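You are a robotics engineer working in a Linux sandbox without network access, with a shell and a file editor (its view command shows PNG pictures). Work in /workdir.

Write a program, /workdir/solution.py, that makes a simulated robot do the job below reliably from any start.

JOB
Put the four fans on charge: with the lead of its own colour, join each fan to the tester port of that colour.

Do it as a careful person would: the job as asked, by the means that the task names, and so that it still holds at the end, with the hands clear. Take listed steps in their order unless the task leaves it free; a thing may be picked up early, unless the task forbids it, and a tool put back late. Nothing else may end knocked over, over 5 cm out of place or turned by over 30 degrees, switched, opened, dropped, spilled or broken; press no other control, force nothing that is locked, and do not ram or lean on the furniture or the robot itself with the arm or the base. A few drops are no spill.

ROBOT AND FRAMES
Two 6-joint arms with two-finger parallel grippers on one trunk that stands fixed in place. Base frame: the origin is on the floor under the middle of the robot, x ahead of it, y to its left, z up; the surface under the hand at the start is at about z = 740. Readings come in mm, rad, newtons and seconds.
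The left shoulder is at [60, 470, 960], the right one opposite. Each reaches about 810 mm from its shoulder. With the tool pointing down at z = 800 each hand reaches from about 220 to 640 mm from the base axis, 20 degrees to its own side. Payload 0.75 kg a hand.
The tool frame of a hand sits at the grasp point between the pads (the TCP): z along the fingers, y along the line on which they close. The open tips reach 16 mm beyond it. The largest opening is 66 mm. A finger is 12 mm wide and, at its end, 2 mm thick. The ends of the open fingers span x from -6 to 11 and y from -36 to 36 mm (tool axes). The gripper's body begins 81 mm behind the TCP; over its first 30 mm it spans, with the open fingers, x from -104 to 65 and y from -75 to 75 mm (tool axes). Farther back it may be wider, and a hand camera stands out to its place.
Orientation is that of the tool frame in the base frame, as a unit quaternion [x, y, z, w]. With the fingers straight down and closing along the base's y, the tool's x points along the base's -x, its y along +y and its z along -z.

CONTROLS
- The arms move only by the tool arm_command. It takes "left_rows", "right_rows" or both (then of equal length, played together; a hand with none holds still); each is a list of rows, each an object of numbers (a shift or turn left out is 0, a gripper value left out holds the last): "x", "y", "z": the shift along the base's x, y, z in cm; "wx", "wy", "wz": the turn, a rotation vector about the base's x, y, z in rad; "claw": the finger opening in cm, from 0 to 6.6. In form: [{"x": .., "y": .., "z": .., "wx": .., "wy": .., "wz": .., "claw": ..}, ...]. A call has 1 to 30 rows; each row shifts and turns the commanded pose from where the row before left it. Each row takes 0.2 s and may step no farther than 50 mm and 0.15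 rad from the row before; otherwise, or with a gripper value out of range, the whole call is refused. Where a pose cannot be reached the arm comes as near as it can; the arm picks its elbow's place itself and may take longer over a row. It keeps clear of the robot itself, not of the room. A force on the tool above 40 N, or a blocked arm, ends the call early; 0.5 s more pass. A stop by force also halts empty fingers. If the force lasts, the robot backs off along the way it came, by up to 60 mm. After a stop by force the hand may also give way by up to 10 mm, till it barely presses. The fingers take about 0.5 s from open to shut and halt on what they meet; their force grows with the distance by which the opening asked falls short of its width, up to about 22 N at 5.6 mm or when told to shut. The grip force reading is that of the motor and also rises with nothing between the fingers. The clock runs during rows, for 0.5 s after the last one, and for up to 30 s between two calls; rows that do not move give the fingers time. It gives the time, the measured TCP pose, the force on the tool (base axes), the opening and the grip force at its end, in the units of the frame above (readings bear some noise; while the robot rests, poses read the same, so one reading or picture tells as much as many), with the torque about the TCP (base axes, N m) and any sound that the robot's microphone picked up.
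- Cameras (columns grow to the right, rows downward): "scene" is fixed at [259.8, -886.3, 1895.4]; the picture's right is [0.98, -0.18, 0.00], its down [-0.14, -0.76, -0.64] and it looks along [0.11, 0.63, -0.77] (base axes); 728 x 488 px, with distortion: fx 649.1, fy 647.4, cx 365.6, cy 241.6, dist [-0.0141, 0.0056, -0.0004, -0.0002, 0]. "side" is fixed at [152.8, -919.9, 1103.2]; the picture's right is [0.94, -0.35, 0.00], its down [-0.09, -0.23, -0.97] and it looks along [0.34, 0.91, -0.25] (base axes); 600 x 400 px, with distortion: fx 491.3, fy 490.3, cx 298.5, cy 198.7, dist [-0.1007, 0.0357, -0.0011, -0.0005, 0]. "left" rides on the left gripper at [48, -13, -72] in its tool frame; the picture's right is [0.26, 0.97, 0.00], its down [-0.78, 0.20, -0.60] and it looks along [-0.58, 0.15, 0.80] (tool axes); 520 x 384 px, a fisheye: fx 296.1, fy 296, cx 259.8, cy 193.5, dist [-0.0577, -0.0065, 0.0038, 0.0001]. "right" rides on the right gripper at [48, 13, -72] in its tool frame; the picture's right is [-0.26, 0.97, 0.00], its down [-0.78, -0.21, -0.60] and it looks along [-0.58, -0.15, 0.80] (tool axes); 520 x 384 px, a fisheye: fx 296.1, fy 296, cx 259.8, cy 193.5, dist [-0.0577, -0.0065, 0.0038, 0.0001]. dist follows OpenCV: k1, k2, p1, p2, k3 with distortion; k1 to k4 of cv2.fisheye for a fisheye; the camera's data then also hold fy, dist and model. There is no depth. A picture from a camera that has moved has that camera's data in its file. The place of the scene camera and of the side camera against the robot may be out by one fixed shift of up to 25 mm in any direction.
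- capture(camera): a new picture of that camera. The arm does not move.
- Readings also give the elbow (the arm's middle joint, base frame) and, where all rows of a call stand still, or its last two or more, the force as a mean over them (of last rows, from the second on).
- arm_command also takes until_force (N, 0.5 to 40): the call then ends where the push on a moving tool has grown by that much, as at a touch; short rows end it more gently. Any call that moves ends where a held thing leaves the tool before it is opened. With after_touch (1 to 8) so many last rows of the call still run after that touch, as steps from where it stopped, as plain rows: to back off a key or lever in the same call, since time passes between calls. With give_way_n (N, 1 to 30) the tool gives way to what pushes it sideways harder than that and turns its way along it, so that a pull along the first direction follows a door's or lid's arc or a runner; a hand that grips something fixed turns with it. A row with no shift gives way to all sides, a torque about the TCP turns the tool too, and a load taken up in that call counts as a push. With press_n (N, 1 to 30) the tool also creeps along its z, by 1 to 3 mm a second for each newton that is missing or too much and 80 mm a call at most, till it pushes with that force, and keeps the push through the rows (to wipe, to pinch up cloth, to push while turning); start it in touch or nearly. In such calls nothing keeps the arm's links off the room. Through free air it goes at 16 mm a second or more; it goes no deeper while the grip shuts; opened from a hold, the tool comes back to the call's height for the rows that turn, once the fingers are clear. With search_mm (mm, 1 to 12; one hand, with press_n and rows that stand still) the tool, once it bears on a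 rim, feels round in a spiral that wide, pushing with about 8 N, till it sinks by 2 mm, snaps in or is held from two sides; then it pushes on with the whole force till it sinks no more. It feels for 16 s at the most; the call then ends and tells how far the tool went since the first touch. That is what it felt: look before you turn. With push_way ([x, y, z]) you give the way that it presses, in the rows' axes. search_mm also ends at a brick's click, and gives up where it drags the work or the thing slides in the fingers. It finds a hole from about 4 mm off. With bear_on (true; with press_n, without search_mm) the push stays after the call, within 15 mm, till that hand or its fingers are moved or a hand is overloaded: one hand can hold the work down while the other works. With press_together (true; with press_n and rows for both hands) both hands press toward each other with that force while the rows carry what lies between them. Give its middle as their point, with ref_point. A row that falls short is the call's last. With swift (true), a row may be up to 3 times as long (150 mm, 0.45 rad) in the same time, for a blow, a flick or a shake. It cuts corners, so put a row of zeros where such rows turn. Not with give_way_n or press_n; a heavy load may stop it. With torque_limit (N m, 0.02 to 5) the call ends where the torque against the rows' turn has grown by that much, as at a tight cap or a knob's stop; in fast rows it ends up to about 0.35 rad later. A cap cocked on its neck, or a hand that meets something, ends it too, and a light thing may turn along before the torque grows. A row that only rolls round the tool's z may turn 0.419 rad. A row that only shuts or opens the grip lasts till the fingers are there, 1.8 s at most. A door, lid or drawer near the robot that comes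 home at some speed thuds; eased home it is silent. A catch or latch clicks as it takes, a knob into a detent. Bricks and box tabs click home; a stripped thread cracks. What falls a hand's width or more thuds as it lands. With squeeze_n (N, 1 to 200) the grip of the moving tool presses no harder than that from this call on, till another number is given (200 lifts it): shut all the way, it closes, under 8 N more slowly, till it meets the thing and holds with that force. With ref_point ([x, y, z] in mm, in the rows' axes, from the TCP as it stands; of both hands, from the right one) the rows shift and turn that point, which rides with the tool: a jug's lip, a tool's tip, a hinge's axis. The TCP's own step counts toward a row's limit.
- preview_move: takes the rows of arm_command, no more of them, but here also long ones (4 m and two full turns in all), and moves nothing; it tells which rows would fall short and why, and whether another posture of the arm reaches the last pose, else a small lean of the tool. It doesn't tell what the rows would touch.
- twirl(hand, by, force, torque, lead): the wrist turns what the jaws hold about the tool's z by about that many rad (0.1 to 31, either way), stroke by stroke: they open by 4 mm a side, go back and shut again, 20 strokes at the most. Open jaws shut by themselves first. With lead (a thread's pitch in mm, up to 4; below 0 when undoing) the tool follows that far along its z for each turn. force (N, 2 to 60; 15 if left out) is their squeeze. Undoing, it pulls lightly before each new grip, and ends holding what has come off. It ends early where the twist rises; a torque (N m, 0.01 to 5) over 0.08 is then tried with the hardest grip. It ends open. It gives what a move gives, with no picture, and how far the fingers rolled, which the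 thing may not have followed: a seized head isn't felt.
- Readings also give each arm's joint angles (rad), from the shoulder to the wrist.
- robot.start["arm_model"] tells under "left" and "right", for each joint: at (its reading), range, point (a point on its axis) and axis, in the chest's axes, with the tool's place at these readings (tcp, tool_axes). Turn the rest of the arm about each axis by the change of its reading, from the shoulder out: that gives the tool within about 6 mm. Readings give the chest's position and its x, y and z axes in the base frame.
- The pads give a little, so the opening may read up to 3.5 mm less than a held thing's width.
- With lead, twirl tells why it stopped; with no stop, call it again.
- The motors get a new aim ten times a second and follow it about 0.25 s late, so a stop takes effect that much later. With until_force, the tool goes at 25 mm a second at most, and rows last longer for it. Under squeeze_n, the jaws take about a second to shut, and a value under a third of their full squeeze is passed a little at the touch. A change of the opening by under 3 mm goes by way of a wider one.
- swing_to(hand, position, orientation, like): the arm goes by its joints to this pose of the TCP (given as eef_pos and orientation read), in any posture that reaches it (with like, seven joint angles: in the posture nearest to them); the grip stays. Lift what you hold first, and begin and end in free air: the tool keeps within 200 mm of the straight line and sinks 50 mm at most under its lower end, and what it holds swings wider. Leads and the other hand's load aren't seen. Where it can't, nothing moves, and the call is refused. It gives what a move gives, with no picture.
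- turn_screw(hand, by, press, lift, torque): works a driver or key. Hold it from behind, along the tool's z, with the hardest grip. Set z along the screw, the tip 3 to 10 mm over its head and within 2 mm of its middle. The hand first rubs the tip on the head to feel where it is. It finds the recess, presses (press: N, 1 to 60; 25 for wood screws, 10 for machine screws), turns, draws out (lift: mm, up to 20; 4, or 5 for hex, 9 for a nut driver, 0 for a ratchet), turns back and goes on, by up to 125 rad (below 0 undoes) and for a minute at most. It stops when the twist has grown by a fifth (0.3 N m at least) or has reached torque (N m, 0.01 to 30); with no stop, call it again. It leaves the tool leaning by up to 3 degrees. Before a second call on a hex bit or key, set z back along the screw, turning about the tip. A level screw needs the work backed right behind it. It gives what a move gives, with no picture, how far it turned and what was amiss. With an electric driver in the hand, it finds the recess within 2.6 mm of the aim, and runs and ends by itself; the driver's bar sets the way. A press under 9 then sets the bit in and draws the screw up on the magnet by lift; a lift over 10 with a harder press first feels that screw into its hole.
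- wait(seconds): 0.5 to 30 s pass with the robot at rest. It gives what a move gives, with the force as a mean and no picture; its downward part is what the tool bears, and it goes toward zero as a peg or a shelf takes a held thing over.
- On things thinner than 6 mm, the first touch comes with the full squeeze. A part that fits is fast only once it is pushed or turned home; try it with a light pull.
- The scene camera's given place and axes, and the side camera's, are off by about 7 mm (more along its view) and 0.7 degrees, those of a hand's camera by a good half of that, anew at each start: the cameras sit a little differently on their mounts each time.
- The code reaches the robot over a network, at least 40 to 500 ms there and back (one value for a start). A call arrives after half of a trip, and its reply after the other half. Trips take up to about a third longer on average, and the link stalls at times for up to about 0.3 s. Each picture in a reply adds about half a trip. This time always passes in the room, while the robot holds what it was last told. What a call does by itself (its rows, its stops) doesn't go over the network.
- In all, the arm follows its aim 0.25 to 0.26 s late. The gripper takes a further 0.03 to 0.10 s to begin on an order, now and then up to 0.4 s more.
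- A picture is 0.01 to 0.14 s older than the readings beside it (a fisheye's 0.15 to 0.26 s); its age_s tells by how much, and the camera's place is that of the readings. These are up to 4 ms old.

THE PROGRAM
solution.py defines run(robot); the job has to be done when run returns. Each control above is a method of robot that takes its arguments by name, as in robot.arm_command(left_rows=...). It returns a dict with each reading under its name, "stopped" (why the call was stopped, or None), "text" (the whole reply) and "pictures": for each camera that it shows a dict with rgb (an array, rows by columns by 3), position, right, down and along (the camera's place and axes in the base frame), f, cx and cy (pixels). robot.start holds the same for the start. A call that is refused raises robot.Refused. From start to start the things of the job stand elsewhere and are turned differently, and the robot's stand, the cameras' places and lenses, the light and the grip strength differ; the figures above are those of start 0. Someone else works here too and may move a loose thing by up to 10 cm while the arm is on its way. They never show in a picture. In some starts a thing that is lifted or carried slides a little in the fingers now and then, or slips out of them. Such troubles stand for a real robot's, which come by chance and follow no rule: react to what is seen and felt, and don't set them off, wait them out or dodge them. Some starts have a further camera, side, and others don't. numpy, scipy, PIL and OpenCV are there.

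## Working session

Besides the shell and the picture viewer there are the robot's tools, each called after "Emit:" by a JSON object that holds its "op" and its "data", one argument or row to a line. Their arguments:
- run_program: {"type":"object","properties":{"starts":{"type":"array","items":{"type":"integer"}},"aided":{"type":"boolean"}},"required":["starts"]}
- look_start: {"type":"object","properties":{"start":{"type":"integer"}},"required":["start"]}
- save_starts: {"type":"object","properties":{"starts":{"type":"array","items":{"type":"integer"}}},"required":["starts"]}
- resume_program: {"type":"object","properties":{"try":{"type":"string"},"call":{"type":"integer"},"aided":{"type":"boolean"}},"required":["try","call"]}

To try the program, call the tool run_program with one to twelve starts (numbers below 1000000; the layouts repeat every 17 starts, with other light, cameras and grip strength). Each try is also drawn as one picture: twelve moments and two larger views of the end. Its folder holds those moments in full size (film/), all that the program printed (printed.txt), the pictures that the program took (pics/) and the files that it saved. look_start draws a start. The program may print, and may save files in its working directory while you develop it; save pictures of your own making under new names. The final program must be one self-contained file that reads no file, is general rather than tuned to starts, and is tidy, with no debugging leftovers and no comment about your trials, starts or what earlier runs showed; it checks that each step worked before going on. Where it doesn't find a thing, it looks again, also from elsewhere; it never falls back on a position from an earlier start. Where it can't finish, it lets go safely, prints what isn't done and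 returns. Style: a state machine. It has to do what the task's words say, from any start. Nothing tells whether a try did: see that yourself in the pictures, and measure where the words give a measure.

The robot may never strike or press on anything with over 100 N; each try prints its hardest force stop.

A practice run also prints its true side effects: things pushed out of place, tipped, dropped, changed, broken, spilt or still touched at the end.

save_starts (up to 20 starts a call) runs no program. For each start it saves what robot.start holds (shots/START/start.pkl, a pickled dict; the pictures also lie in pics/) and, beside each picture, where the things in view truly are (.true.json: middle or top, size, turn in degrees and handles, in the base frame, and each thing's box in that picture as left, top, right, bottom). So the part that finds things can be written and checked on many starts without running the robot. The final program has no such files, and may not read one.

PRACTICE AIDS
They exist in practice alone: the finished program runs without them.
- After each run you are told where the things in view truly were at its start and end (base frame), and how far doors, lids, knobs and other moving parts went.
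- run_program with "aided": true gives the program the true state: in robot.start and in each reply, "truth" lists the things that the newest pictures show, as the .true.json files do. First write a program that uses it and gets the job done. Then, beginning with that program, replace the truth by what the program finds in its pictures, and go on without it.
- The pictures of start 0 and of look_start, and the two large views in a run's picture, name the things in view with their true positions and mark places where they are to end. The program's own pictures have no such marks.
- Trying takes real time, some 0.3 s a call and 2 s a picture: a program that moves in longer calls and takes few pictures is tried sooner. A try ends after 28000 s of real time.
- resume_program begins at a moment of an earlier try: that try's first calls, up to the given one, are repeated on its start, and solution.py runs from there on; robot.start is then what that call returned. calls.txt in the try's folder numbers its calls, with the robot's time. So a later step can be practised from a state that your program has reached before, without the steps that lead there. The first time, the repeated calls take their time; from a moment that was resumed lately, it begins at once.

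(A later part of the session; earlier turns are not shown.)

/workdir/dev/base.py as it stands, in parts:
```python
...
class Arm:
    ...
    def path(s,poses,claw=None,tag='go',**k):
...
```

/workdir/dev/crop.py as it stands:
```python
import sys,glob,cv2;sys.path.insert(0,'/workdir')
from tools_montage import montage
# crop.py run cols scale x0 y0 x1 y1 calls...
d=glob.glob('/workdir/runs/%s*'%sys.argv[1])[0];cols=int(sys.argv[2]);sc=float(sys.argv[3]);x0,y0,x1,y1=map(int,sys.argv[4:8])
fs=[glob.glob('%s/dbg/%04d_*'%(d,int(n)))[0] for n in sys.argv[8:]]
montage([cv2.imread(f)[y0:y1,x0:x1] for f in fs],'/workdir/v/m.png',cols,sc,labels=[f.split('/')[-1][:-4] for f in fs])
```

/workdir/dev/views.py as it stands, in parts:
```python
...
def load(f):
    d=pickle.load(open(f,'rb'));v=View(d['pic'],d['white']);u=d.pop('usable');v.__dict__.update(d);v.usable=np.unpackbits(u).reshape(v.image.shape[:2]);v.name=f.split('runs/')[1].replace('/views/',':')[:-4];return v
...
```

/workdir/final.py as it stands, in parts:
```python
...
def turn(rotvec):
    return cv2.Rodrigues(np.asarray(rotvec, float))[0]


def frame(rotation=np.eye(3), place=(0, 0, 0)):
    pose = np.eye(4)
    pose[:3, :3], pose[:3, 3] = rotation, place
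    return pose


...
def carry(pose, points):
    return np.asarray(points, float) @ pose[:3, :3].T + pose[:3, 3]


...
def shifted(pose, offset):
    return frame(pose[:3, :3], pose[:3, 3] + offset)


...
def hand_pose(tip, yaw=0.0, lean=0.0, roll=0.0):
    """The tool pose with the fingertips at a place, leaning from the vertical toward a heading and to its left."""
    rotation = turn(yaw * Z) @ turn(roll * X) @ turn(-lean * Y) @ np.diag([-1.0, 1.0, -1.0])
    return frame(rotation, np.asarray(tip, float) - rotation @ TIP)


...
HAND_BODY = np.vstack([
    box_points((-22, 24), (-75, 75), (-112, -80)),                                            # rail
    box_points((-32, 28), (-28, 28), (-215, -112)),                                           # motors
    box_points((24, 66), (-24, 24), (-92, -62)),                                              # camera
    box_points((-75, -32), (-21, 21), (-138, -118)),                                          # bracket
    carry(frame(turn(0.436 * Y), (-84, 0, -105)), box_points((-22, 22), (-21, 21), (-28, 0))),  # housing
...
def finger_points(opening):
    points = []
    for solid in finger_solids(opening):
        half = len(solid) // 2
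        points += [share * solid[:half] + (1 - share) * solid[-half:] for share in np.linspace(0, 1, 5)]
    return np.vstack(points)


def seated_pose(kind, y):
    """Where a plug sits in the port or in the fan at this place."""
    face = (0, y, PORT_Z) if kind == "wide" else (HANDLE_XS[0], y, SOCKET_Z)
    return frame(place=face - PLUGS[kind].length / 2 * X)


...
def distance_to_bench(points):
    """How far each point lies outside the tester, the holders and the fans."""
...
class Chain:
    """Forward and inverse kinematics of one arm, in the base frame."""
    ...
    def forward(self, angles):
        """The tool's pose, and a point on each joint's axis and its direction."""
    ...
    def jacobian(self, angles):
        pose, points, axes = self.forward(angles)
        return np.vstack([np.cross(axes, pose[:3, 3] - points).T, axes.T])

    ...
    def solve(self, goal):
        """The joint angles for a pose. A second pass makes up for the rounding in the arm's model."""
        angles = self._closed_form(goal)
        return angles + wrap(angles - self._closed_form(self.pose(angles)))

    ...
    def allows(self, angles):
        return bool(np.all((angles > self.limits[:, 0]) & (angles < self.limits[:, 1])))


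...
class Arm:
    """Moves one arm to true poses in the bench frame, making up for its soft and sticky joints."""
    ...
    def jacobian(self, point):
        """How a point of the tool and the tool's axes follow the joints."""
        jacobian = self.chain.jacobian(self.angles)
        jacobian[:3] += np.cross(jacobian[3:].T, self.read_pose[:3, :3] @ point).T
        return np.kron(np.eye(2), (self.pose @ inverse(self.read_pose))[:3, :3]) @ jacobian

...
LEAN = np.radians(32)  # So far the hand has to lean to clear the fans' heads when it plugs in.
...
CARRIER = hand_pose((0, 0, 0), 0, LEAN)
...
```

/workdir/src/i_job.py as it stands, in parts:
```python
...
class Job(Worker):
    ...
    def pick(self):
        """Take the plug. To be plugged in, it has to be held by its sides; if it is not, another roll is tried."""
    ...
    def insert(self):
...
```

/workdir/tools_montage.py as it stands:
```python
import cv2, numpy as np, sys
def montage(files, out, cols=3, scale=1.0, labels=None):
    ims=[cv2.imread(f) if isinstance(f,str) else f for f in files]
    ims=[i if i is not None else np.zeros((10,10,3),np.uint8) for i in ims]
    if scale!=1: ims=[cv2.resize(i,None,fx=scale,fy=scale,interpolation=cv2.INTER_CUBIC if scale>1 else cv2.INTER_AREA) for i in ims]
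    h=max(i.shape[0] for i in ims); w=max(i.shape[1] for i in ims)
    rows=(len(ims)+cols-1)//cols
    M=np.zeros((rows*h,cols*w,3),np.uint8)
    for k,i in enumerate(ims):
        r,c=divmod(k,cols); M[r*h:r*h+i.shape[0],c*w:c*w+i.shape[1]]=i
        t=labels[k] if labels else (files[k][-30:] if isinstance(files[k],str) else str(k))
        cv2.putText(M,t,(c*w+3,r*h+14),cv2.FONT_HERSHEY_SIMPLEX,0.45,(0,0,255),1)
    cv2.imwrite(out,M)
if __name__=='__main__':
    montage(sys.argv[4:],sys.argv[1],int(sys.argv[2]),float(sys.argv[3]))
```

```bash
cd /workdir && cp old/final_v1.py solution.py; ls -d runs/* | tail -2; cat $(ls -d runs/* | tail -1)/printed.txt
```

```text
runs/047_start133
runs/048_start119
clock: 567.1
left_eef_pos: [400.0, 388.8, 761.2]
left_orientation: [-0.504, 0.778, -0.202, 0.317]
left_ft_force: [-2.2, 0.4, 2.6]
left_wrist_torque: [-0.03, -0.03, -0.03]
left_width: 22.6
left_finger_force: 0.1
left_joint angles: [0.387, 0.457, 0.0, 2.581, -2.702, 0.675, -2.063]
left_elbow: [233.6, 400.1, 1203.4]
right_eef_pos: [307.6, -406.0, 1051.2]
right_orientation: [-0.011, 1.0, 0.016, -0.016]
right_ft_force: [0.6, 0.0, -0.5]
right_wrist_torque: [0.0, -0.02, -0.02]
right_width: 66.1
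right_finger_force: 0.2
right_joint angles: [0.223, -0.323, 0.0, 1.937, 0.037, 1.555, 0.201]
right_elbow: [22.6, -475.4, 1262.5]
left joints allow a turn about the tool's z of: [0.873, -5.061]
chest position
{'stopped': 'stopped in row 4 (left hand): the force on the tool passed its limit at 40 N (the readings are from after the stop); the commanded pose is now the measured one', 'left_eef_pos': [400.0, 388.8, 761.2], 'left_orientation': [-0.504, 0.778, -0.202, 0.317], 'left_ft_force': [-2.2, 0.4, 2.6], 'left_wrist_torque': [-0.03, -0.03, -0.03], 'left_width': 22.6, 'left_finger_force': 0.1, 'left_joint angles': [0.387, 0.457, 0.0, 2.581, -2.702, 0.675, -2.063], 'left_elbow': [233.6, 400.1, 1203.4], "left joints allow a turn about the tool's z of": [0.873, -5.061]}
```

```bash
cd /workdir && cmp solution.py old/final_v1.py && echo "solution.py = final_v1"
for r in 044 046; do bash dev/brief.sh $r; done | awk '/^####/{print;next} {n=gsub(/pick|free/,"&")} n>1 || !/ IN/' | cut -c1-330 | head -90
```

```text
solution.py = final_v1
#### 044_start82
......
96 yw(0.0) A96[yw 133,-252,2 y-33]. pick99[131,-251,2 y-35 s1.00 rel r] g15.0 relocate107 handy[65,-350 y-68]
141 bw(0.0) A141[bw -19,-365,2 y10] goFAIL[-25, -366, 37]
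258 pn(0.0) A258[pn 51,298,5 y40].. shows:pnF.
END seated 8 calls 298 t 494.5 {('yellow', 'wide'): 0.5, ('blue', 'wide'): 1, ('purple', 'narrow'): 0.5}
#### 044_start83
.....
121 bw(0.0) A121[bw 128,-366,2 y-14].. A126[bw 89,-351,5 y-40]. pick128[88,-351,3 y-40 s1.00 rel r] g15.0 relocate136 handy[-135,-250 y-68]
212 yn(0.0) A212[yn 124,-312,3 y-10]. pick214[118,-310,2 y-12 s1.00 rel r] g12.0 relocate222 handy[-110,-50 y68].
284 gn(0.0) A284[gn -80,248,4 y60]. pick286[-79,249,3 y60 s1.00 del l] g11.8 !295:STOP goFAIL[-17, 53, 126].
END seated 8 calls 332 t 574.8 {('blue', 'wide'): 1.0, ('yellow', 'narrow'): 0.5, ('green', 'narrow'): 0.5}
#### 044_start84
.....
211 pn(0.0) A211[pn -43,294,6 y65 p-7 r91]. pick214[-45,294,7 y62 p0 r90 s0.83 del l] g7.3 A224[pn -45,293,8 y63 p1 r92]. pick226[-50,295,10 y63 p5 r92 s0.71 rel l] g7.3 relocate234 wring.
END seated 8 calls 309 t 517.1 {('purple', 'narrow'): 0.7}
#### 044_start85
.....
222 pn(0.0) A222[pn -50,288,7 y59 p0 r92]. pick225[-52,284,13 y61 p10 r-83 s0.72 del l] g7.2 A240[pn -51,282,14 y65 p14 r-78]. pick247[-52,284,16 y59 p16 r82 s0.77 rel l] g7.3 relocate255 wring.
297 gn(0.0) A297[gn 16,264,4 y68]. pick300[17,264,6 y69 p19 r8 s0.84 del l] g12.1 BADHOLD320[5,0 p-27] relocate320 handy[-60,300 y68].
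328 gn(1.5) A328[gn -70,272,7 y66 p2 r102]. pick330[-70,272,8 y67 p3 r100 s0.92 del l] g7.5 A340[gn -70,271,8 y66 p2 r101]. pick342[-68,270,8 y65 p4 r98 s0.92 rel l] g7.2 relocate350 wring.
365 gn(2.2) A365[gn -151,412,5 y82]. pick368[-151,412,7 y81 p0 r-44 s0.92 rel l] g14.0 relocate376 wring.
END seated 8 calls 435 t 836.5 {('purple', 'narrow'): 0.7, ('green', 'narrow'): 2.7}
#### 044_start86
.........
75 gw(0.0)......... A95[gw 172,141,4 y38] A95[gn 172,141,4 y38]
95 gw(4.0).. A99[gw 172,141,4 y38] A99[gn 172,141,4 y38]
155 gw(8.0)... A162[gw 147,183,5 y43]. A166[gw 146,176,5 y44 p-13 r0] A166[gn 172,139,4 y38]..
243 gn(0.0) A243[gn 172,141,4 y38] A243[gw 172,141,4 y38].
246 gn(4.0). A248[gn 173,141,4 y38] A248[gw 173,141,4 y38].
276 gn(8.0) A276[gn 172,141,4 y39] A276[gw 172,141,4 y39] inspect276 shows:pwT shows:ywT shows:bwT finish281
Not done: the wide plug of the green lead is not in its socket.
Not done: the narrow plug of the green lead is not in its socket.
END seated 6 calls 282 t 496.1 {('green', 'wide'): 12.5, ('yellow', 'wide'): 0.5, ('blue', 'narrow'): 0.5, ('green', 'narrow'): 12}
#### 044_start87
.......
241 gn(0.0) A241[gn 26,416,5 y44].. shows:gnF..
250 gn(0.5) A250[gn 24,325,8 y29 p-1 r94]. pick252[23,325,8 y29 p3 r91 s0.86 del l] g7.5 A262[gn 24,326,7 y29 p3 r90]. pick264[27,325,10 y29 p10 r93 s0.84 rel l] g7.4 relocate282 wring.
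END seated 8 calls 341 t 612.6 {('green', 'narrow'): 1.2}
#### 044_start88
....
37 gw(0.0) A37[gw 173,206,5 y-24].. pick44[170,206,6 y-24 s1.00 rel l] g15.1@-11 draw_out relocate54 handy[115,300 y-22]
60 gw(0.5). A62[gw 117,314,11 y-50 p-2 r-61]. pick64[120,310,8 y-49 p4 r89 s0.80 del l] g7.8 A74[gw 121,310,9 y-49 p4 r89]. pick76[123,315,7 y-49 p0 r88 s0.86 rel l] g7.5 relocate84 wring
98 gw(1.2). A100[gw 51,305,10 y-52 p18 r54]. pick103[52,302,12 y-54 p16 r57 s0.92 del l] gFAIL0.3@39
166 pw(0.0). A168[pw 52,439,4 y-23]. pick170[54,437,4 y-23 s0.97 del l] g14.9 !179:STOP
221 yw(0.0) A221[yw 32,-265,4 y-12]. free225[42,-248,4 y-12 s0.61 fre r] drag[116, -298]
229 yw(0.5). A231[yw 52,-254,4 y-16]. free233[55,-252,2 y-16 s0.75 fre r] drag[128, -302]
237 yw(1.0). A239[yw 68,-256,3 y-16]. free241[70,-255,3 y-17 s0.89 fre r] drag[110, -340]
END seated 8 calls 425 t 726.2 {('green', 'wide'): 2.2, ('purple', 'wide'): 0.5, ('yellow', 'wide'): 1.5}
#### 044_start91
........
99 yw(0.0) A99[yw 10,-255,3 y26]. pick102[12,-253,4 y25 s1.00 del r] g14.9 !116:reach goFAIL[-67, -125, 26] relocate116 handy[-60,-250 y90] gomiss[4, 2, 10]
123 yw(1.5). A125[yw -60,-248,3 y81]. pick127[-59,-246,7 y79 s0.92 del r] NOSTRADDLE
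145 yw(2.5). A147[yw -61,-249,5 y81]. pick149[-59,-246,7 y79 s0.92 del r] NOSTRADDLE
167 yw(3.5) gomiss[-6, 6, -4]. A169[yw -61,-249,10 y82 p-8 r-68]. free171[-60,-247,4 y79 s0.92 fre r] drag[-73, -203]
175 yw(4.0). A177[yw -81,-206,3 y86] gomiss[-4, -7, -2]. pick179[-80,-203,6 y84 s0.92 del r] NOSTRADDLE
197 yw(5.0) gomiss[-7, 5, -4]. A199[yw -81,-206,3 y86]. pick201[-80,-203,6 y84 s0.92 del r] NOSTRADDLE
219 yw(6.0) gomiss[-6, 4, -5]. A221[yw -79,-207,3 y84]. free223[-78,-207,4 y82 s0.92 fre r] drag[-70, -117]
255 bw(0.0) A255[bw 90,-368,4 y-1]. pick257[96,-366,5 y-1 s1.00 del r] NOSTRADDLE
315 gn(0.0) A315[gn -51,205,4 y46]. pick318[-50,208,3 y49 s0.96 del l] g12.6 !327:STOP goFAIL[-16, 53, 126].
447 pn(0.0) A447[pn -36,236,4 y118]. A450[pn -38,217,7 y76 p-2 r88]. pick452[-37,216,7 y76 p3 r90 s0.70 del l] g7.3 A462[pn -37,216,8 y74 p1 r86]. pick469[-40,217,8 y63 p0 r90 s0.92 rel l] g7.4@-11 relocate479 wring.
494 pn(1.2) A494[pn -89,293,5 y48]. pick496[-90,294,3 y47 s1.00 rel l] g11.6 relocate504 handy[-35,325 y68].
END seated 8 calls 545 t 935.7 {('yellow', 'wide'): 6.5, ('blue', 'wide'): 1, ('green', 'narrow'): 0.5, ('purple', 'narrow'): 1.7}
#### 046_start103
.........
114 gw(0.0)........ A142[gw 172,144,4 y38].. A152[gw 148,181,4 y42]. free157[147,181,2 y44 s0.97 fre l] drag[147, 273]
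164 gw(1.0). A167[gw 152,263,3 y50]. pick171[149,262,5 y50 s0.93 rel l] g14.9 draw_out relocate185 handy[40,400 y90]
194 gw(1.5). A197[gw -38,507,4 y144].. A205[gw 60,414,5 y144].. pick211[53,414,8 y135 p17 r95 s0.64 del l] g7.7 A238[gw 56,412,11 y140 p22 r97].. pick243[57,410,9 y142 p21 r102 s0.92 rel l] g7.7 relocate254 wring
446 bn(0.0) A446[bn 15,-317,4 y-44].. shows:bnF.
END seated 8 calls 579 t 811.8 {('green', 'wide'): 2.7, ('blue', 'narrow'): 0.5}
#### 046_start108
.......
325 pn(0.0) A325[pn -16,277,3 y77].. shows:pnF..
339 pn(0.5) A339[pn 49,90,59 y62].. free350[46,94,64 y101 s0.77 fre l] drag[-49, 96].
363 pn(1.0) A363[pn 50,93,62 y57 p-4 r21]. free368[51,93,60 y54 p0 r20 s0.83 fre l] drag[-46, 93].
381 pn(1.5) A381[pn 47,95,65 y44 p13 r22]. free388[50,92,60 y53 p-1 r67 s0.75 fre l] drag[-46, 94].
406 pn(2.0) A406[pn 46,95,58 y58] goFAIL[42, 97, 99]
406 pn(3.0) A406[pn 46,95,58 y58] goFAIL[42, 97, 99]
406 pn(4.0) A406[pn 46,95,58 y58] goFAIL[42, 97, 99]
406 pn(5.0) A406[pn 46,95,58 y58] goFAIL[42, 97, 99]
406 pn(6.0) A406[pn 46,95,58 y58] goFAIL[42, 97, 99]
454 pn(0.0) A454[pn -87,299,4 y-1]. pick457[-86,300,4 y0 s0.93 rel l] g11.8 relocate467 handy[-35,350 y68].
END seated 8 calls 522 t 827.1 {('purple', 'narrow'): 0.5}
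#### 046_start89
......
60 gw(0.0) A60[gw 150,320,3 y8]. pick65[153,318,3 y8 s1.00 del l] g14.9 BADHOLD79[-5,4 p2] relocate79 handy[90,325 y22]
313 pn(0.0) A313[pn 12,301,10 y54 p-7 r59]. pick318[10,300,8 y53 p4 r104 s0.92 del l] g7.3 A331[pn 12,302,8 y53 p4 r106]. pick334[8,303,10 y52 p-2 r98 s0.81 rel l] g7.4 relocate345 wring.
400 gn(0.0) A400[gn 29,271,3 y56]. pick403[29,270,6 y57 p14 r4 s0.80 rel l] g11.8 relocate414 handy[40,350 y45].
END seated 8 calls 471 t 606.0 {('green', 'wide'): 1.5, ('purple', 'narrow'): 0.7, ('green', 'narrow'): 0.5}
#### 046_start90
```

```bash
cd /workdir && for r in 03 04; do for d in runs/${r}*; do [ -f $d/out.txt ] && bash dev/brief.sh $(basename $d) | python3 -c "
import sys,re
t=sys.stdin.read();name=t.split()[1]
for m in re.finditer(r'pick(\d+)\[(-?\d+),(-?\d+),(\d+) y-?\d+ p(-?\d+) r(-?\d+) s([\d.]+) (\w+) (\w)\]',t):
    r=int(m.group(6));r=(r+90)%180-90
    if 17<abs(r)<68:
        rest=t[m.end():m.end()+150].replace('\n',' | ');rest=re.sub(r'handy\[.*?\]','',rest)
        print(name,m.group(1),m.group(2),m.group(3),'p'+m.group(5),'r%d'%r,'s'+m.group(7),m.group(8),'=>',rest[:125])
"; done; done
```

```text
038_start54 370 -171 300 p1 r43 s0.89 del =>  g12.1@38 BADHOLD389[3,-1 p-2] relocate389 . | 397 gn(4.5) A397[gn -106,275,5 y64]. pick399[-105,277,5 y62 s0.92 del l] g11.7
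042_start79 458 -67 244 p2 r-65 s0.92 del =>  g7.5 A477[pn -69,242,10 y37 p6 r-70]. pick479[-68,241,13 y41 p25 r-80 s0.89 rel l] g7.4 relocate486 wring..... | 509 pn(0.7)
042_start79 783 -172 355 p1 r-37 s0.89 del =>  NOSTRADDLE. | 804 pn(4.9) A804[pn -170,357,4 y115]. pick809[-170,354,9 y113 p2 r-38 s0.78 del l] !822:STOP NOSTRADDLE gomiss
042_start79 809 -170 354 p2 r-38 s0.78 del =>  !822:STOP NOSTRADDLE gomiss[-4, -8, 6]. | 828 pn(5.9) A828[pn -169,358,3 y114]. free830[-170,356,7 y114 p5 r-32 s0.88 fre l]
042_start79 839 -168 359 p6 r-20 s0.89 rel =>  g12.0 relocate851 . | 859 pn(6.9) A859[pn -111,398,8 y91 p-6 r127]. pick864[-111,398,8 y90 p1 r-36 s0.89 del l] !867:STOP NO
042_start79 864 -111 398 p1 r-36 s0.89 del =>  !867:STOP NOSTRADDLE. | 873 pn(7.9) A873[pn -111,399,5 y91]. pick878[-111,398,8 y90 p1 r-36 s0.86 del l] !881:STOP NOSTRADDL
042_start79 878 -111 398 p1 r-36 s0.86 del =>  !881:STOP NOSTRADDLE restart884 g14.7 !892:pop unplug draw_out IN. | 913 pn(0.0) A913[pn -79,413,5 y73]. pick918[-80,410,10 
042_start79 918 -80 410 p3 r-35 s0.75 del =>  !921:STOP NOSTRADDLE. | 927 pn(1.0) A927[pn -80,412,8 y71 p-17 r10]. pick932[-80,412,7 y69 p0 r-37 s0.85 del l] !935:STOP NO
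042_start79 932 -80 412 p0 r-37 s0.85 del =>  !935:STOP NOSTRADDLE. | 941 pn(2.0) A941[pn -81,412,8 y72]. free943[-80,412,7 y68 p1 r-37 s0.92 fre l] drag[10, 413]. | 949 
042_start79 954 -75 416 p1 r-42 s0.92 del =>  !957:STOP NOSTRADDLE. | 963 pn(3.5) A963[pn -76,415,7 y69]. pick968[-75,415,8 y66 p1 r-42 s0.92 del l] !971:STOP NOSTRADDLE.
042_start79 968 -75 415 p1 r-42 s0.92 del =>  !971:STOP NOSTRADDLE. | 977 pn(4.5) A977[pn -76,415,7 y69]. free979[-75,416,8 y66 p4 r-43 s0.89 fre l] drag[14, 417]. | 985 
042_start79 990 -72 419 p2 r-39 s0.86 del =>  !993:STOP NOSTRADDLE. | 999 pn(6.0) A999[pn -73,418,8 y67 p-6 r128]. pick1004[-73,418,9 y66 p3 r-42 s0.92 del l] !1007:STOP 
042_start79 1004 -73 418 p3 r-42 s0.92 del =>  !1007:STOP NOSTRADDLE. | 1013 pn(7.0) A1013[pn -72,419,6 y68]. free1015[-73,417,10 y65 s0.90 fre l] drag[17, 420]. | 1021 pn
044_start83 150 -114 -235 p0 r-28 s0.92 del =>  g14.9@-28 IN.. | 186 bn(0.0) A186[bn 30,-335,5 y-37]. pick188[32,-338,3 y-37 s1.00 del r] g11.6 IN | 212 yn(0.0) A212[yn 124
044_start85 368 -151 412 p0 r-44 s0.92 rel =>  g14.0 relocate376 wring. | 391 gn(2.7) A391[gn -86,394,8 y74]. pick396[-84,395,8 y72 p1 r-45 s0.92 del l] g11.5@-40 IN inspe
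044_start85 396 -84 395 p1 r-45 s0.92 del =>  g11.5@-40 IN inspect429 shows:gwT shows:pwT shows:ywT shows:bwT finish434 | END seated 8 calls 435 t 836.5 {('purple', 'narr
044_start87 302 44 420 p3 r-57 s0.92 del =>  g11.9@-39 IN inspect335 shows:gwT shows:pwT shows:ywT shows:bwT finish340 | END seated 8 calls 341 t 612.6 {('green', 'narro
044_start88 103 52 302 p16 r57 s0.92 del =>  gFAIL0.3@39 | 125 gw(2.2). A127[gw 79,315,4 y-68]. pick130[77,311,9 y-56 p19 r7 s0.78 del l] g15.0 MISS IN | 166 pw(0.0). A1
044_start88 366 -51 333 p5 r-25 s0.92 del =>  g12.0@-13 IN | 392 gn(0.0) A392[gn -12,410,4 y130]. pick394[-11,408,4 y126 s0.89 del l] g12.3 IN inspect419 shows:gwT shows:
046_start92 231 -118 -115 p7 r-63 s0.89 del =>  NOSTRADDLE | 258 bw(1.5). A261[bw -117,-115,4 y63].. A267[bw 84,-296,12 y-32 p17 r74].. shows:bwT pick277[84,-296,12 y-32 p1
046_start92 445 21 -546 p22 r-22 s0.83 rel =>  g15.8 relocate455  | 464 bw(4.5). A467[bw -181,-182,6 y173]. pick473[-182,-180,5 y173 s0.89 del l] g15.1 IN. | 518 bn(0.0) A
```

```bash
cd /workdir && ls shots | head -30 | tr '\n' ' '; grep -h "straddle" runs/042_start79/out.txt | tail -14 | cut -c1-200; cat > dev/t50.py <<'E'
import sys;sys.path.insert(0,'/workdir/dev')
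from lib import *
st=pickle.load(open(sorted(glob.glob('/workdir/shots/*/start.pkl'))[0],'rb'))
ch=Chain(st,'left');print(ch.limits)
def app(q,d=-Z):
    J=ch.jacobian(q);J[:3]/=1000
    dq=np.linalg.solve(J,np.r_[d,0,0,0])
    return -np.linalg.solve(J.T,np.sign(dq)*Arm.FRICTION*Arm.STIFFNESS)[:3],dq
q=np.array([0.387,0.457,2.581,-2.702,0.675,-2.063]);print(app(q),np.linalg.norm(ch.forward(q)[1][4]-ch.points[1]))
for x,y in((420,390),(400,250),(480,350),(350,400),(550,350),(300,300)):
  for yaw in (0,0.8,1.3):
    o=[]
    for roll in(-.7,0,.7):
        q=ch.solve(hand_pose((x,y,740),yaw,LEAN,roll));o.append('%s %4.0f e%.2f'%('+' if ch.allows(q) else '-',np.linalg.norm(app(q)[0]),q[2]))
    print(x,y,yaw,o)
E
python3 dev/t50.py
```

```text
0 1 10 11 12 13 14 15 16 2 3 4 5 6 7 8 9   straddle pn [-83.5 432.8   6.6] ypr[112.1   1.6  89.5] s0.67 d101 tip [-86.4  429.94   0.55] rel [-1.58  3.75  0.55] F [-5.6 -1.4 12.8]
  straddle None tip [-187.46  346.87   31.53] rel None F [ 2.2 -3.1 -3.6]
  straddle None tip [-170.6   351.04    8.52] rel None F [ 0.  -2.2  4.9]
  straddle pn [-167.2  359.     5. ] ypr[117.6   5.4 -13.3] s0.91 d106 tip [-164.03  353.75    1.67] rel [-6.12 -0.41  1.67] F [-6.  -0.2 19.1]
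  straddle None tip [-119.03  395.83    8.97] rel None F [-1.9 -2.7  3.8]
  straddle None tip [-120.48  396.48    9.16] rel None F [-0.8 -1.5  3.8]
  straddle None tip [-94.15 406.01   8.62] rel None F [-1.7 -2.2  3. ]
  straddle None tip [-94.91 408.74   8.75] rel None F [-1.6 -1.8  3. ]
  straddle None tip [-89.68 412.24   8.78] rel None F [-1.4  0.4  3.7]
  straddle None tip [-87.44 411.45   8.82] rel None F [-1.7 -1.7  4.4]
  straddle None tip [-87.22 415.46   8.79] rel None F [-2.  -1.1  3.6]
  straddle None tip [-85.39 414.82   8.8 ] rel None F [-2.1 -0.2  2.9]
  straddle pn [ 14.2 417.8   7.9] ypr[64.8 10.9  0.4] s0.88 d103 tip [ 14.01 415.54   3.03] rel [-2.12 -0.77  3.03] F [-2.3 -1.1  2.4]
  straddle gn [-71.8 494.9   4.8] ypr[96.9  1.2  2. ] s0.94 d104 tip [-71.72 493.87   1.43] rel [-1.01  0.04  1.43] F [-7.6 -4.5 13.1]
[[-2.75  2.75]
 [-1.8   1.2 ]
 [ 0.43  2.71]
 [-2.93  2.93]
 [ 0.13  2.1 ]
 [-2.95  2.95]]
(array([-5.71,  3.16, 30.11]), array([ 0.  ,  4.74, -0.88, -2.05,  3.49,  2.63])) 223.84838665721622
420 390 0 ['+   27 e2.42', '+   29 e2.42', '+   24 e2.18']
420 390 0.8 ['+   31 e2.58', '+   24 e2.20', '+   24 e1.66']
420 390 1.3 ['+   26 e2.40', '+   23 e1.98', '+   27 e1.38']
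400 250 0 ['+   27 e2.43', '+   25 e2.22', '+   24 e1.81']
400 250 0.8 ['+   26 e2.35', '+   23 e1.90', '+   30 e1.24']
400 250 1.3 ['+   24 e2.07', '+   24 e1.66', '+   38 e0.96']
480 350 0 ['+   25 e2.22', '+   26 e2.16', '+   23 e1.88']
480 350 0.8 ['+   26 e2.33', '+   23 e1.90', '+   29 e1.27']
480 350 1.3 ['+   24 e2.13', '+   24 e1.65', '+   44 e0.85']
350 400 0 ['+   33 e2.65', '-   35 e2.67', '+   26 e2.39']
350 400 0.8 ['-   40 e2.79', '+   27 e2.44', '+   23 e1.95']
350 400 1.3 ['+   31 e2.61', '+   25 e2.24', '+   24 e1.73']
550 350 0 ['+   23 e1.94', '+   24 e1.88', '+   25 e1.62']
550 350 0.8 ['+   24 e2.08', '+   25 e1.61', '-   49 e0.77']
550 350 1.3 ['+   24 e1.89', '+   28 e1.31', '- 1395 e0.17']
300 300 0 ['-   40 e2.80', '+   32 e2.60', '+   24 e2.19']
300 300 0.8 ['+   33 e2.68', '+   25 e2.31', '+   24 e1.79']
300 300 1.3 ['+   26 e2.41', '+   24 e2.12', '+   24 e1.64']
```

```bash
cd /workdir && grep -n "straddle\|^== pick\|  go \|!call.*reach" runs/044_start91/out.txt | sed -n 7,24p | cut -c1-210; echo; bash dev/brief.sh 046_start92 | cut -c1-420
```

```text
76:   !call 116 stopped None heard None reach
77:  go right False goal [ -67. -125.   26.] miss [ -1.  -0. -26.] q [ 1.33  0.54  1.85 -0.98  0.77  2.  ]
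80:  go right True goal [ -60. -321.   57.] miss [ 4.  2. 10.] q [ 0.35  0.22  2.53  1.27  0.56 -2.44]
87:== pick call 127 t=219 ('yellow', 'wide') sb 1.5 yw [ -58.9 -246.     7. ] ypr[78.8  9.   2.4] s0.92 d112 deliver right c0.4
88:  straddle None tip [ -49.56 -237.81   26.53] rel None F [ 2.1  3.  -1.9]
95:== pick call 149 t=251 ('yellow', 'wide') sb 2.5 yw [ -59.  -246.     7.1] ypr[78.8  9.1  2.1] s0.92 d113 deliver right c0.4
96:  straddle None tip [ -51.22 -238.14   27.23] rel None F [ 2.4  1.4 -2.9]
100:  go right True goal [ -83. -249.  157.] miss [-6.  6. -4.] q [ 0.92  0.29  1.72 -0.08  1.38  0.1 ]
111:  go right True goal [ -82. -212.   37.] miss [-4. -7. -2.] q [ 0.8   0.32  2.35  1.52  0.32 -2.2 ]
113:== pick call 179 t=297 ('yellow', 'wide') sb 4.0 yw [ -79.6 -203.     6.4] ypr[84.3  8.6  0.2] s0.92 d111 deliver right c0.5
114:  straddle None tip [ -73.74 -197.19   25.59] rel None F [ 1.   1.2 -2.3]
118:  go right True goal [-102. -207.  157.] miss [-7.  5. -4.] q [ 1.03  0.36  1.61 -0.08  1.42  0.11]
122:== pick call 201 t=328 ('yellow', 'wide') sb 5.0 yw [ -79.8 -202.8    6.4] ypr[84.4  8.5  0.2] s0.92 d112 deliver right c0.4
123:  straddle None tip [ -65.27 -195.7    26.25] rel None F [ 1.2  2.  -2.6]
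127:  go right True goal [-102. -212.  157.] miss [-6.  4. -5.] q [ 1.02  0.34  1.64 -0.08  1.4   0.11]
139:== pick call 231 t=376 ('yellow', 'wide') sb 6.5 yw [ -73.6 -124.3    6. ] ypr[86.6  9.   0.7] s0.92 d113 deliver right c0.5
140:  straddle yw [ -73.4 -125.6    5.7] ypr[86.5  9.6 -0. ] s0.95 d89 tip [ -71.14 -125.52    2.54] rel [ 0.18 -2.3   2.54] F [-0.5 -0.9  3.1]
144:  go right True goal [ -64. -125.   26.] miss [-7.  1. -4.] q [ 1.29  0.6   1.82 -0.94  0.73  1.98]

#### 046_start92
goFAIL[-100, -60, 150].....
54 gw(0.0) A54[gw 126,355,2 y-4]. pick57[128,355,2 y-4 s1.00 del l] NOSTRADDLE
84 gw(1.0). A87[gw 125,355,5 y-4]. pick90[128,355,2 y-4 s1.00 del l] g14.6 IN
123 pw(0.0) A123[pw 35,413,4 y-34]. pick128[38,410,4 y-34 s1.00 del l] g14.9 IN
161 yw(0.0) A161[yw -40,-244,4 y29]. pick166[-39,-244,3 y30 s0.97 del r] g15.0 IN
199 bw(0.0) A199[bw 128,-287,3 y-4]. pick202[128,-286,3 y-5 s0.94 rel r] g15.2 relocate214 handy[-110,-125 y68]
223 bw(0.5). A228[bw -116,-116,4 y63]. pick231[-118,-115,9 y62 p7 r-63 s0.89 del l] NOSTRADDLE
258 bw(1.5). A261[bw -117,-115,4 y63].. A267[bw 84,-296,12 y-32 p17 r74].. shows:bwT pick277[84,-296,12 y-32 p17 r74 s0.54 rel r] g7.2 draw_out relocate292 wring
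310 bw(2.5)... A321[bw 45,-393,11 y41 p11 r52].. shows:bwF
329 bw(3.0)........... A364[bw 43,-386,14 y10 p29 r8].. shows:bwF
372 bw(3.5)............ A410[bn 51,-401,4 y38]. pick415[51,-396,7 y21 p19 r1 s0.86 rel r] g11.7 draw_out relocate430 handy[-10,-425 y22]
439 bw(4.0). A442[bw 23,-552,4 y149]. pick445[21,-546,9 y156 p22 r-22 s0.83 rel r] g15.8 relocate455 handy[-185,-175 y180]
464 bw(4.5). A467[bw -181,-182,6 y173]. pick473[-182,-180,5 y173 s0.89 del l] g15.1 IN.
518 bn(0.0) A518[bn -80,-294,5 y-103]. pick523[-82,-298,8 y-102 p20 r-3 s0.89 del r] NOSTRADDLE.
553 bn(1.0) A553[bn -80,-296,5 y-105]. pick558[-82,-298,8 y-102 p21 r-2 s0.89 del r] g11.9 IN
605 yn(0.0) A605[yn 102,-314,4 y-15]. pick608[101,-315,3 y-15 s1.00 rel r] g12.0 relocate618 handy[-110,-275 y-68].
630 yn(0.5) A630[yn -108,-277,4 y-63]. pick635[-109,-278,2 y-64 s0.97 del l] g12.2 IN
667 pn(0.0) A667[pn -54,281,5 y-122 p-1 r79]. pick676[-54,280,3 y56 p-14 r-17 s0.78 del l] blind g7.4@-16 A691[pn -54,280,3 y56 p-14 r-17]. pick698[-51,279,11 y51 p7 r97 s0.74 rel l] g7.3 relocate709 wring.
730 pn(0.7) A730[pn -73,367,5 y70]. pick733[-72,367,4 y70 s0.94 del l] g11.7 IN
763 gn(0.0) A763[gn 12,242,3 y58].. pick769[11,243,6 y59 s1.00 rel l] blind g12.3 relocate780 handy[-35,300 y45].
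792 gn(0.5) A792[gn -47,287,5 y49]. pick795[-47,288,2 y49 s1.00 del l] g11.8 IN inspect826 shows:gwT shows:pwT shows:ywT shows:bwT finish832
END seated 8 calls 834 t 1089.3 {('green', 'wide'): 1, ('blue', 'wide'): 4.5, ('blue', 'narrow'): 1, ('yellow', 'narrow'): 0.5, ('purple', 'narrow'): 0.7, ('green', 'narrow'): 0.5}
```

```bash
cd /workdir && cat dev/t37.py; python3 dev/t37.py 046_start92 | head -40; cat dev/res.sh
```

```text
import sys;sys.path.insert(0,'/workdir/dev')
from lib import *
for f in sorted(glob.glob('/workdir/runs/%s/views/*_pick.pkl'%sys.argv[1])):
    d=pickle.load(open(f,'rb'))
    if 'plug' not in d: continue
    tool=d['pose']@inverse(d['mount']);p=d['plug']
    print(f[-13:-9],p[:2],'s%.2f'%p.score,'rel',carry(inverse(footprint(p.pose)),carry(tool,TIP)),'plug z %.1f'%p.pose[2,3],np.degrees(tilt_of(p)),'roll %.2f'%tool[2,1],d['opening'])
0063 ('green', 'wide') s0.86 rel [-7.56 -2.06 -1.25] plug z 2.1 [0.48 0.19] roll -0.01 32.8
0071 ('green', 'wide') s0.89 rel [2.58 3.47 1.74] plug z 1.9 [0.3  1.26] roll 0.00 32.9
0078 ('green', 'wide') s0.92 rel [-1.23 -0.7   9.61] plug z 1.7 [0.83 0.5 ] roll 0.00 32.9
0096 ('green', 'wide') s1.00 rel [-5.25 -0.34 -0.25] plug z 1.3 [0.64 0.2 ] roll -0.01 33.1
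0134 ('purple', 'wide') s0.73 rel [-2.26 -0.72 -0.46] plug z 3.7 [ 1.5 -0.3] roll 0.00 32.8
0172 ('yellow', 'wide') s0.73 rel [-0.52 -1.    0.52] plug z 4.8 [ 1.55 -1.67] roll 0.00 33.2
0208 ('blue', 'wide') s0.94 rel [-3.53  1.56  4.39] plug z 1.8 [-0.22  0.92] roll 0.01 28.1
0236 ('blue', 'wide') s0.78 rel [-3.27 -3.88 16.38] plug z 9.8 [  9.2  -65.45] roll -0.02 33.0
0244 ('blue', 'wide') s0.65 rel [-0.75  3.4   8.58] plug z 11.0 [0. 0.] roll -0.00 33.0
0251 ('blue', 'wide') s0.84 rel [-6.49 -7.72 23.34] plug z 11.7 [ 12.67 -68.85] roll -0.04 33.0
0283 ('blue', 'wide') s0.70 rel [-4.69 -3.84 -0.23] plug z 10.8 [12.91 75.51] roll -0.01 27.5
0421 ('blue', 'narrow') s0.96 rel [-4.47  1.98  0.15] plug z 7.3 [20.93  0.88] roll -0.00 24.6
0450 ('blue', 'wide') s0.72 rel [-7.13 -2.08  2.79] plug z 9.7 [ 19.58 -22.3 ] roll -0.01 30.0
0478 ('blue', 'wide') s0.92 rel [-2.64 -0.06  9.64] plug z 5.1 [0.78 1.55] roll 0.02 33.0
0486 ('blue', 'wide') s0.57 rel [ 0.45 -6.07  0.09] plug z 5.7 [0. 0.] roll -0.01 32.4
0529 ('blue', 'narrow') s0.88 rel [ 2.66 -2.23  3.8 ] plug z 8.3 [21.17 -1.95] roll -0.01 30.0
0536 ('blue', 'narrow') s0.97 rel [-10.1    3.21  14.98] plug z 8.3 [21.27 -0.28] roll 0.01 30.0
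0544 ('blue', 'narrow') s0.67 rel [-3.31  1.17 20.53] plug z 9.0 [0. 0.] roll 0.02 30.0
0564 ('blue', 'narrow') s0.74 rel [ 1.1  -1.72  4.51] plug z 8.4 [21.07 -1.62] roll -0.00 29.9
0571 ('blue', 'narrow') s0.50 rel [-9.12  2.78 19.43] plug z 9.3 [0. 0.] roll 0.01 29.9
0579 ('blue', 'narrow') s0.87 rel [ 0.5  -1.29  8.88] plug z 8.5 [21.46 -1.13] roll 0.00 29.9
0613 ('yellow', 'narrow') s0.76 rel [-5.58 -1.65 -0.22] plug z 4.7 [ 3.46 -3.75] roll -0.01 24.9
0641 ('yellow', 'narrow') s0.82 rel [-2.76 -0.64 -0.09] plug z 2.6 [0.06 0.36] roll -0.00 30.0
0682 ('purple', 'narrow') s0.28 rel [-13.69   5.26   4.53] plug z 4.0 [0. 0.] roll -0.27 27.4
0704 ('purple', 'narrow') s0.88 rel [-4.83  4.91 -0.38] plug z 10.8 [  7.25 -83.  ] roll 0.02 33.1
0739 ('purple', 'narrow') s0.79 rel [ 1.48 -0.04  0.3 ] plug z 5.3 [1.92 2.27] roll -0.00 30.2
0775 ('green', 'narrow') s0.34 rel [-5.8   0.84  4.07] plug z 5.6 [0. 0.] roll 0.01 24.5
0801 ('green', 'narrow') s0.88 rel [-1.3  -0.45  0.21] plug z 2.7 [-0.2   0.45] roll -0.01 29.7
#!/bin/bash
# res.sh run start call [limit]
printf "import sys;sys.path.insert(0,'/workdir/dev')\nimport harness\ndef run(robot): harness.main(robot,resume=(($1,$2),$3),limit=${4:-400})\n" > /workdir/solution.py
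```

```bash
cd /workdir && ls runs/046_start92/dbg | awk -F_ '$1>=315 && $1<=412' | tr '\n' ' '; python3 dev/crop.py 046_start92 3 0.55 0 0 1040 768 $(ls runs/046_start92/dbg | awk -F_ '($1>=319 && $1<=329)||($1>=363&&$1<=372){print $1+0}')
```

```text
0316_find.jpg 0321_find.jpg 0326_approach.jpg 0328_approach.jpg 0332_find.jpg 0335_find.jpg 0338_find.jpg 0341_find.jpg 0344_find.jpg 0347_find.jpg 0352_find.jpg 0355_find.jpg 0358_find.jpg 0361_find.jpg 0364_find.jpg 0369_approach.jpg 0371_approach.jpg 0375_find.jpg 0378_find.jpg 0381_find.jpg 0384_find.jpg 0387_find.jpg 0390_find.jpg 0393_find.jpg 0398_find.jpg 0401_find.jpg 0404_find.jpg 0407_find.jpg 0410_find.jpg 
```

View /workdir/v/m.png

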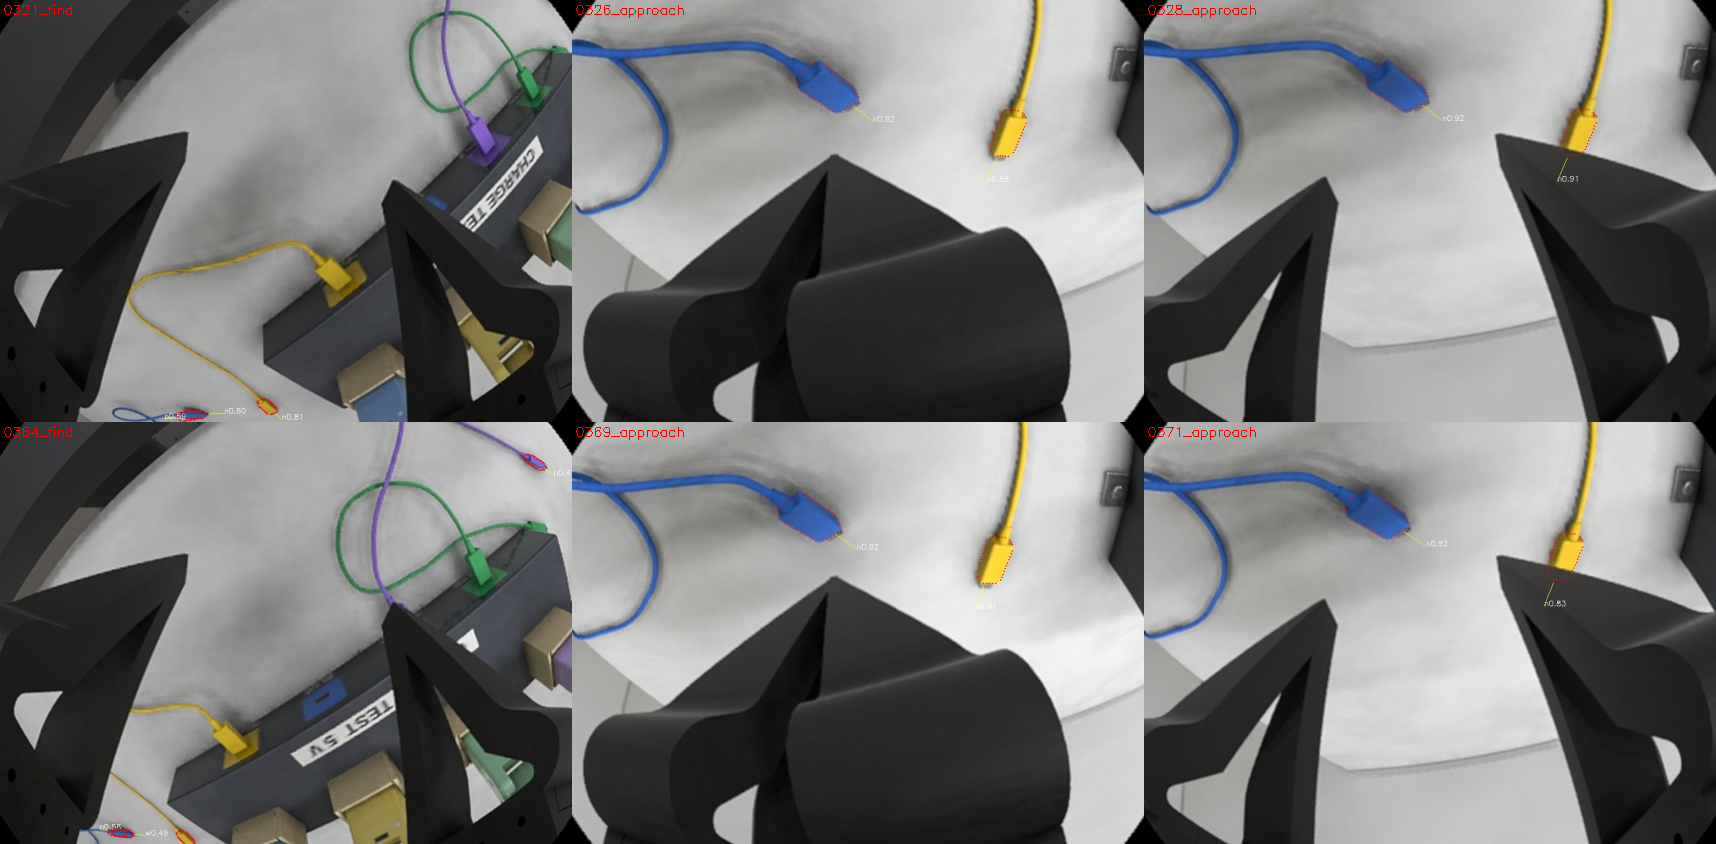

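```bash
cd /workdir && cat > dev/t51.py <<'E'
import sys;sys.path.insert(0,'/workdir/dev')
from lib import *
for kind,y in (('wide',125),('wide',42),('narrow',159),('narrow',53)):
  for pitch in (0,0.2,-0.06):
    o=[]
    for ahead in (-9,-7,-4.3,0,2,6,11):
      r=[]
      for h in (-1,4,11):
        pose=seated_pose(kind,y)@frame(turn(-pitch*Y))@shifted(CARRIER,(-ahead,0,-h))
        r.append('%.0f/%.0f'%(distance_to_bench(carry(pose,HAND_BODY)).min(),distance_to_bench(carry(pose,finger_points(28))).min()))
      o.append('%g:'%ahead+','.join(r))
    print(kind,y,pitch,'  '.join(o))
E
python3 dev/t51.py | awk 'NR<=3||(NR>=7&&NR<=9)'; for r in 03 04; do for d in runs/${r}*; do [ -f $d/out.txt ] && bash dev/brief.sh $(basename $d) | grep -o "^[0-9]* ..(\|BADHOLD[0-9]*\[[^]]*\]" | grep -B1 BADHOLD | grep -v '^--' | tr '\n' ' '; done; done | sed 's/BADHOLD[0-9]*//g; s/[0-9]* \(..\)(/\1/g'
```

```text
wide 125 0 -9:34/-3,34/-3,34/-3  -7:36/-1,36/-1,36/-1  -4.3:39/2,39/2,39/2  0:43/6,43/6,43/6  2:45/8,45/8,45/8  6:49/12,49/12,49/12  11:54/17,54/17,54/17
wide 125 0.2 -9:66/-1,65/-2,64/-4  -7:68/1,67/-0,66/-2  -4.3:71/3,70/2,68/1  0:75/7,74/6,72/5  2:77/9,76/8,74/7  6:81/13,80/12,78/11  11:86/18,85/17,83/16
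wide 125 -0.06 -9:25/-3,25/-3,26/-3  -7:27/-1,27/-1,28/-1  -4.3:30/1,30/2,30/2  0:34/6,34/6,35/6  2:36/8,36/8,37/8  6:40/12,40/12,41/12  11:45/17,45/17,46/17
narrow 159 0 -9:21/-3,16/-3,9/-3  -7:21/-1,16/-1,9/-1  -4.3:22/2,17/2,10/2  0:22/6,17/6,10/6  2:22/8,17/8,10/8  6:23/12,18/12,11/12  11:23/17,18/17,11/17
narrow 159 0.2 -9:29/-1,24/-2,17/-4  -7:30/1,25/-0,18/-2  -4.3:30/3,25/2,18/1  0:30/7,25/6,18/5  2:30/9,26/8,19/7  6:31/13,27/12,20/11  11:33/18,29/17,23/16
narrow 159 -0.06 -9:19/-3,14/-3,8/-3  -7:20/-1,15/-1,8/-1  -4.3:20/1,15/2,8/2  0:20/6,15/6,8/6  2:21/8,16/8,9/8  6:21/12,16/12,9/12  11:22/17,17/17,10/17
[3,-1 p-2] bn [11,5 p22] bn [13,7 p18] pn [15,4 p12] [14,4 p12] gn [5,0 p-27] gw [-5,4 p2] yw [-4,4 p0] yn [8,11 p10] [8,11 p9] 
```

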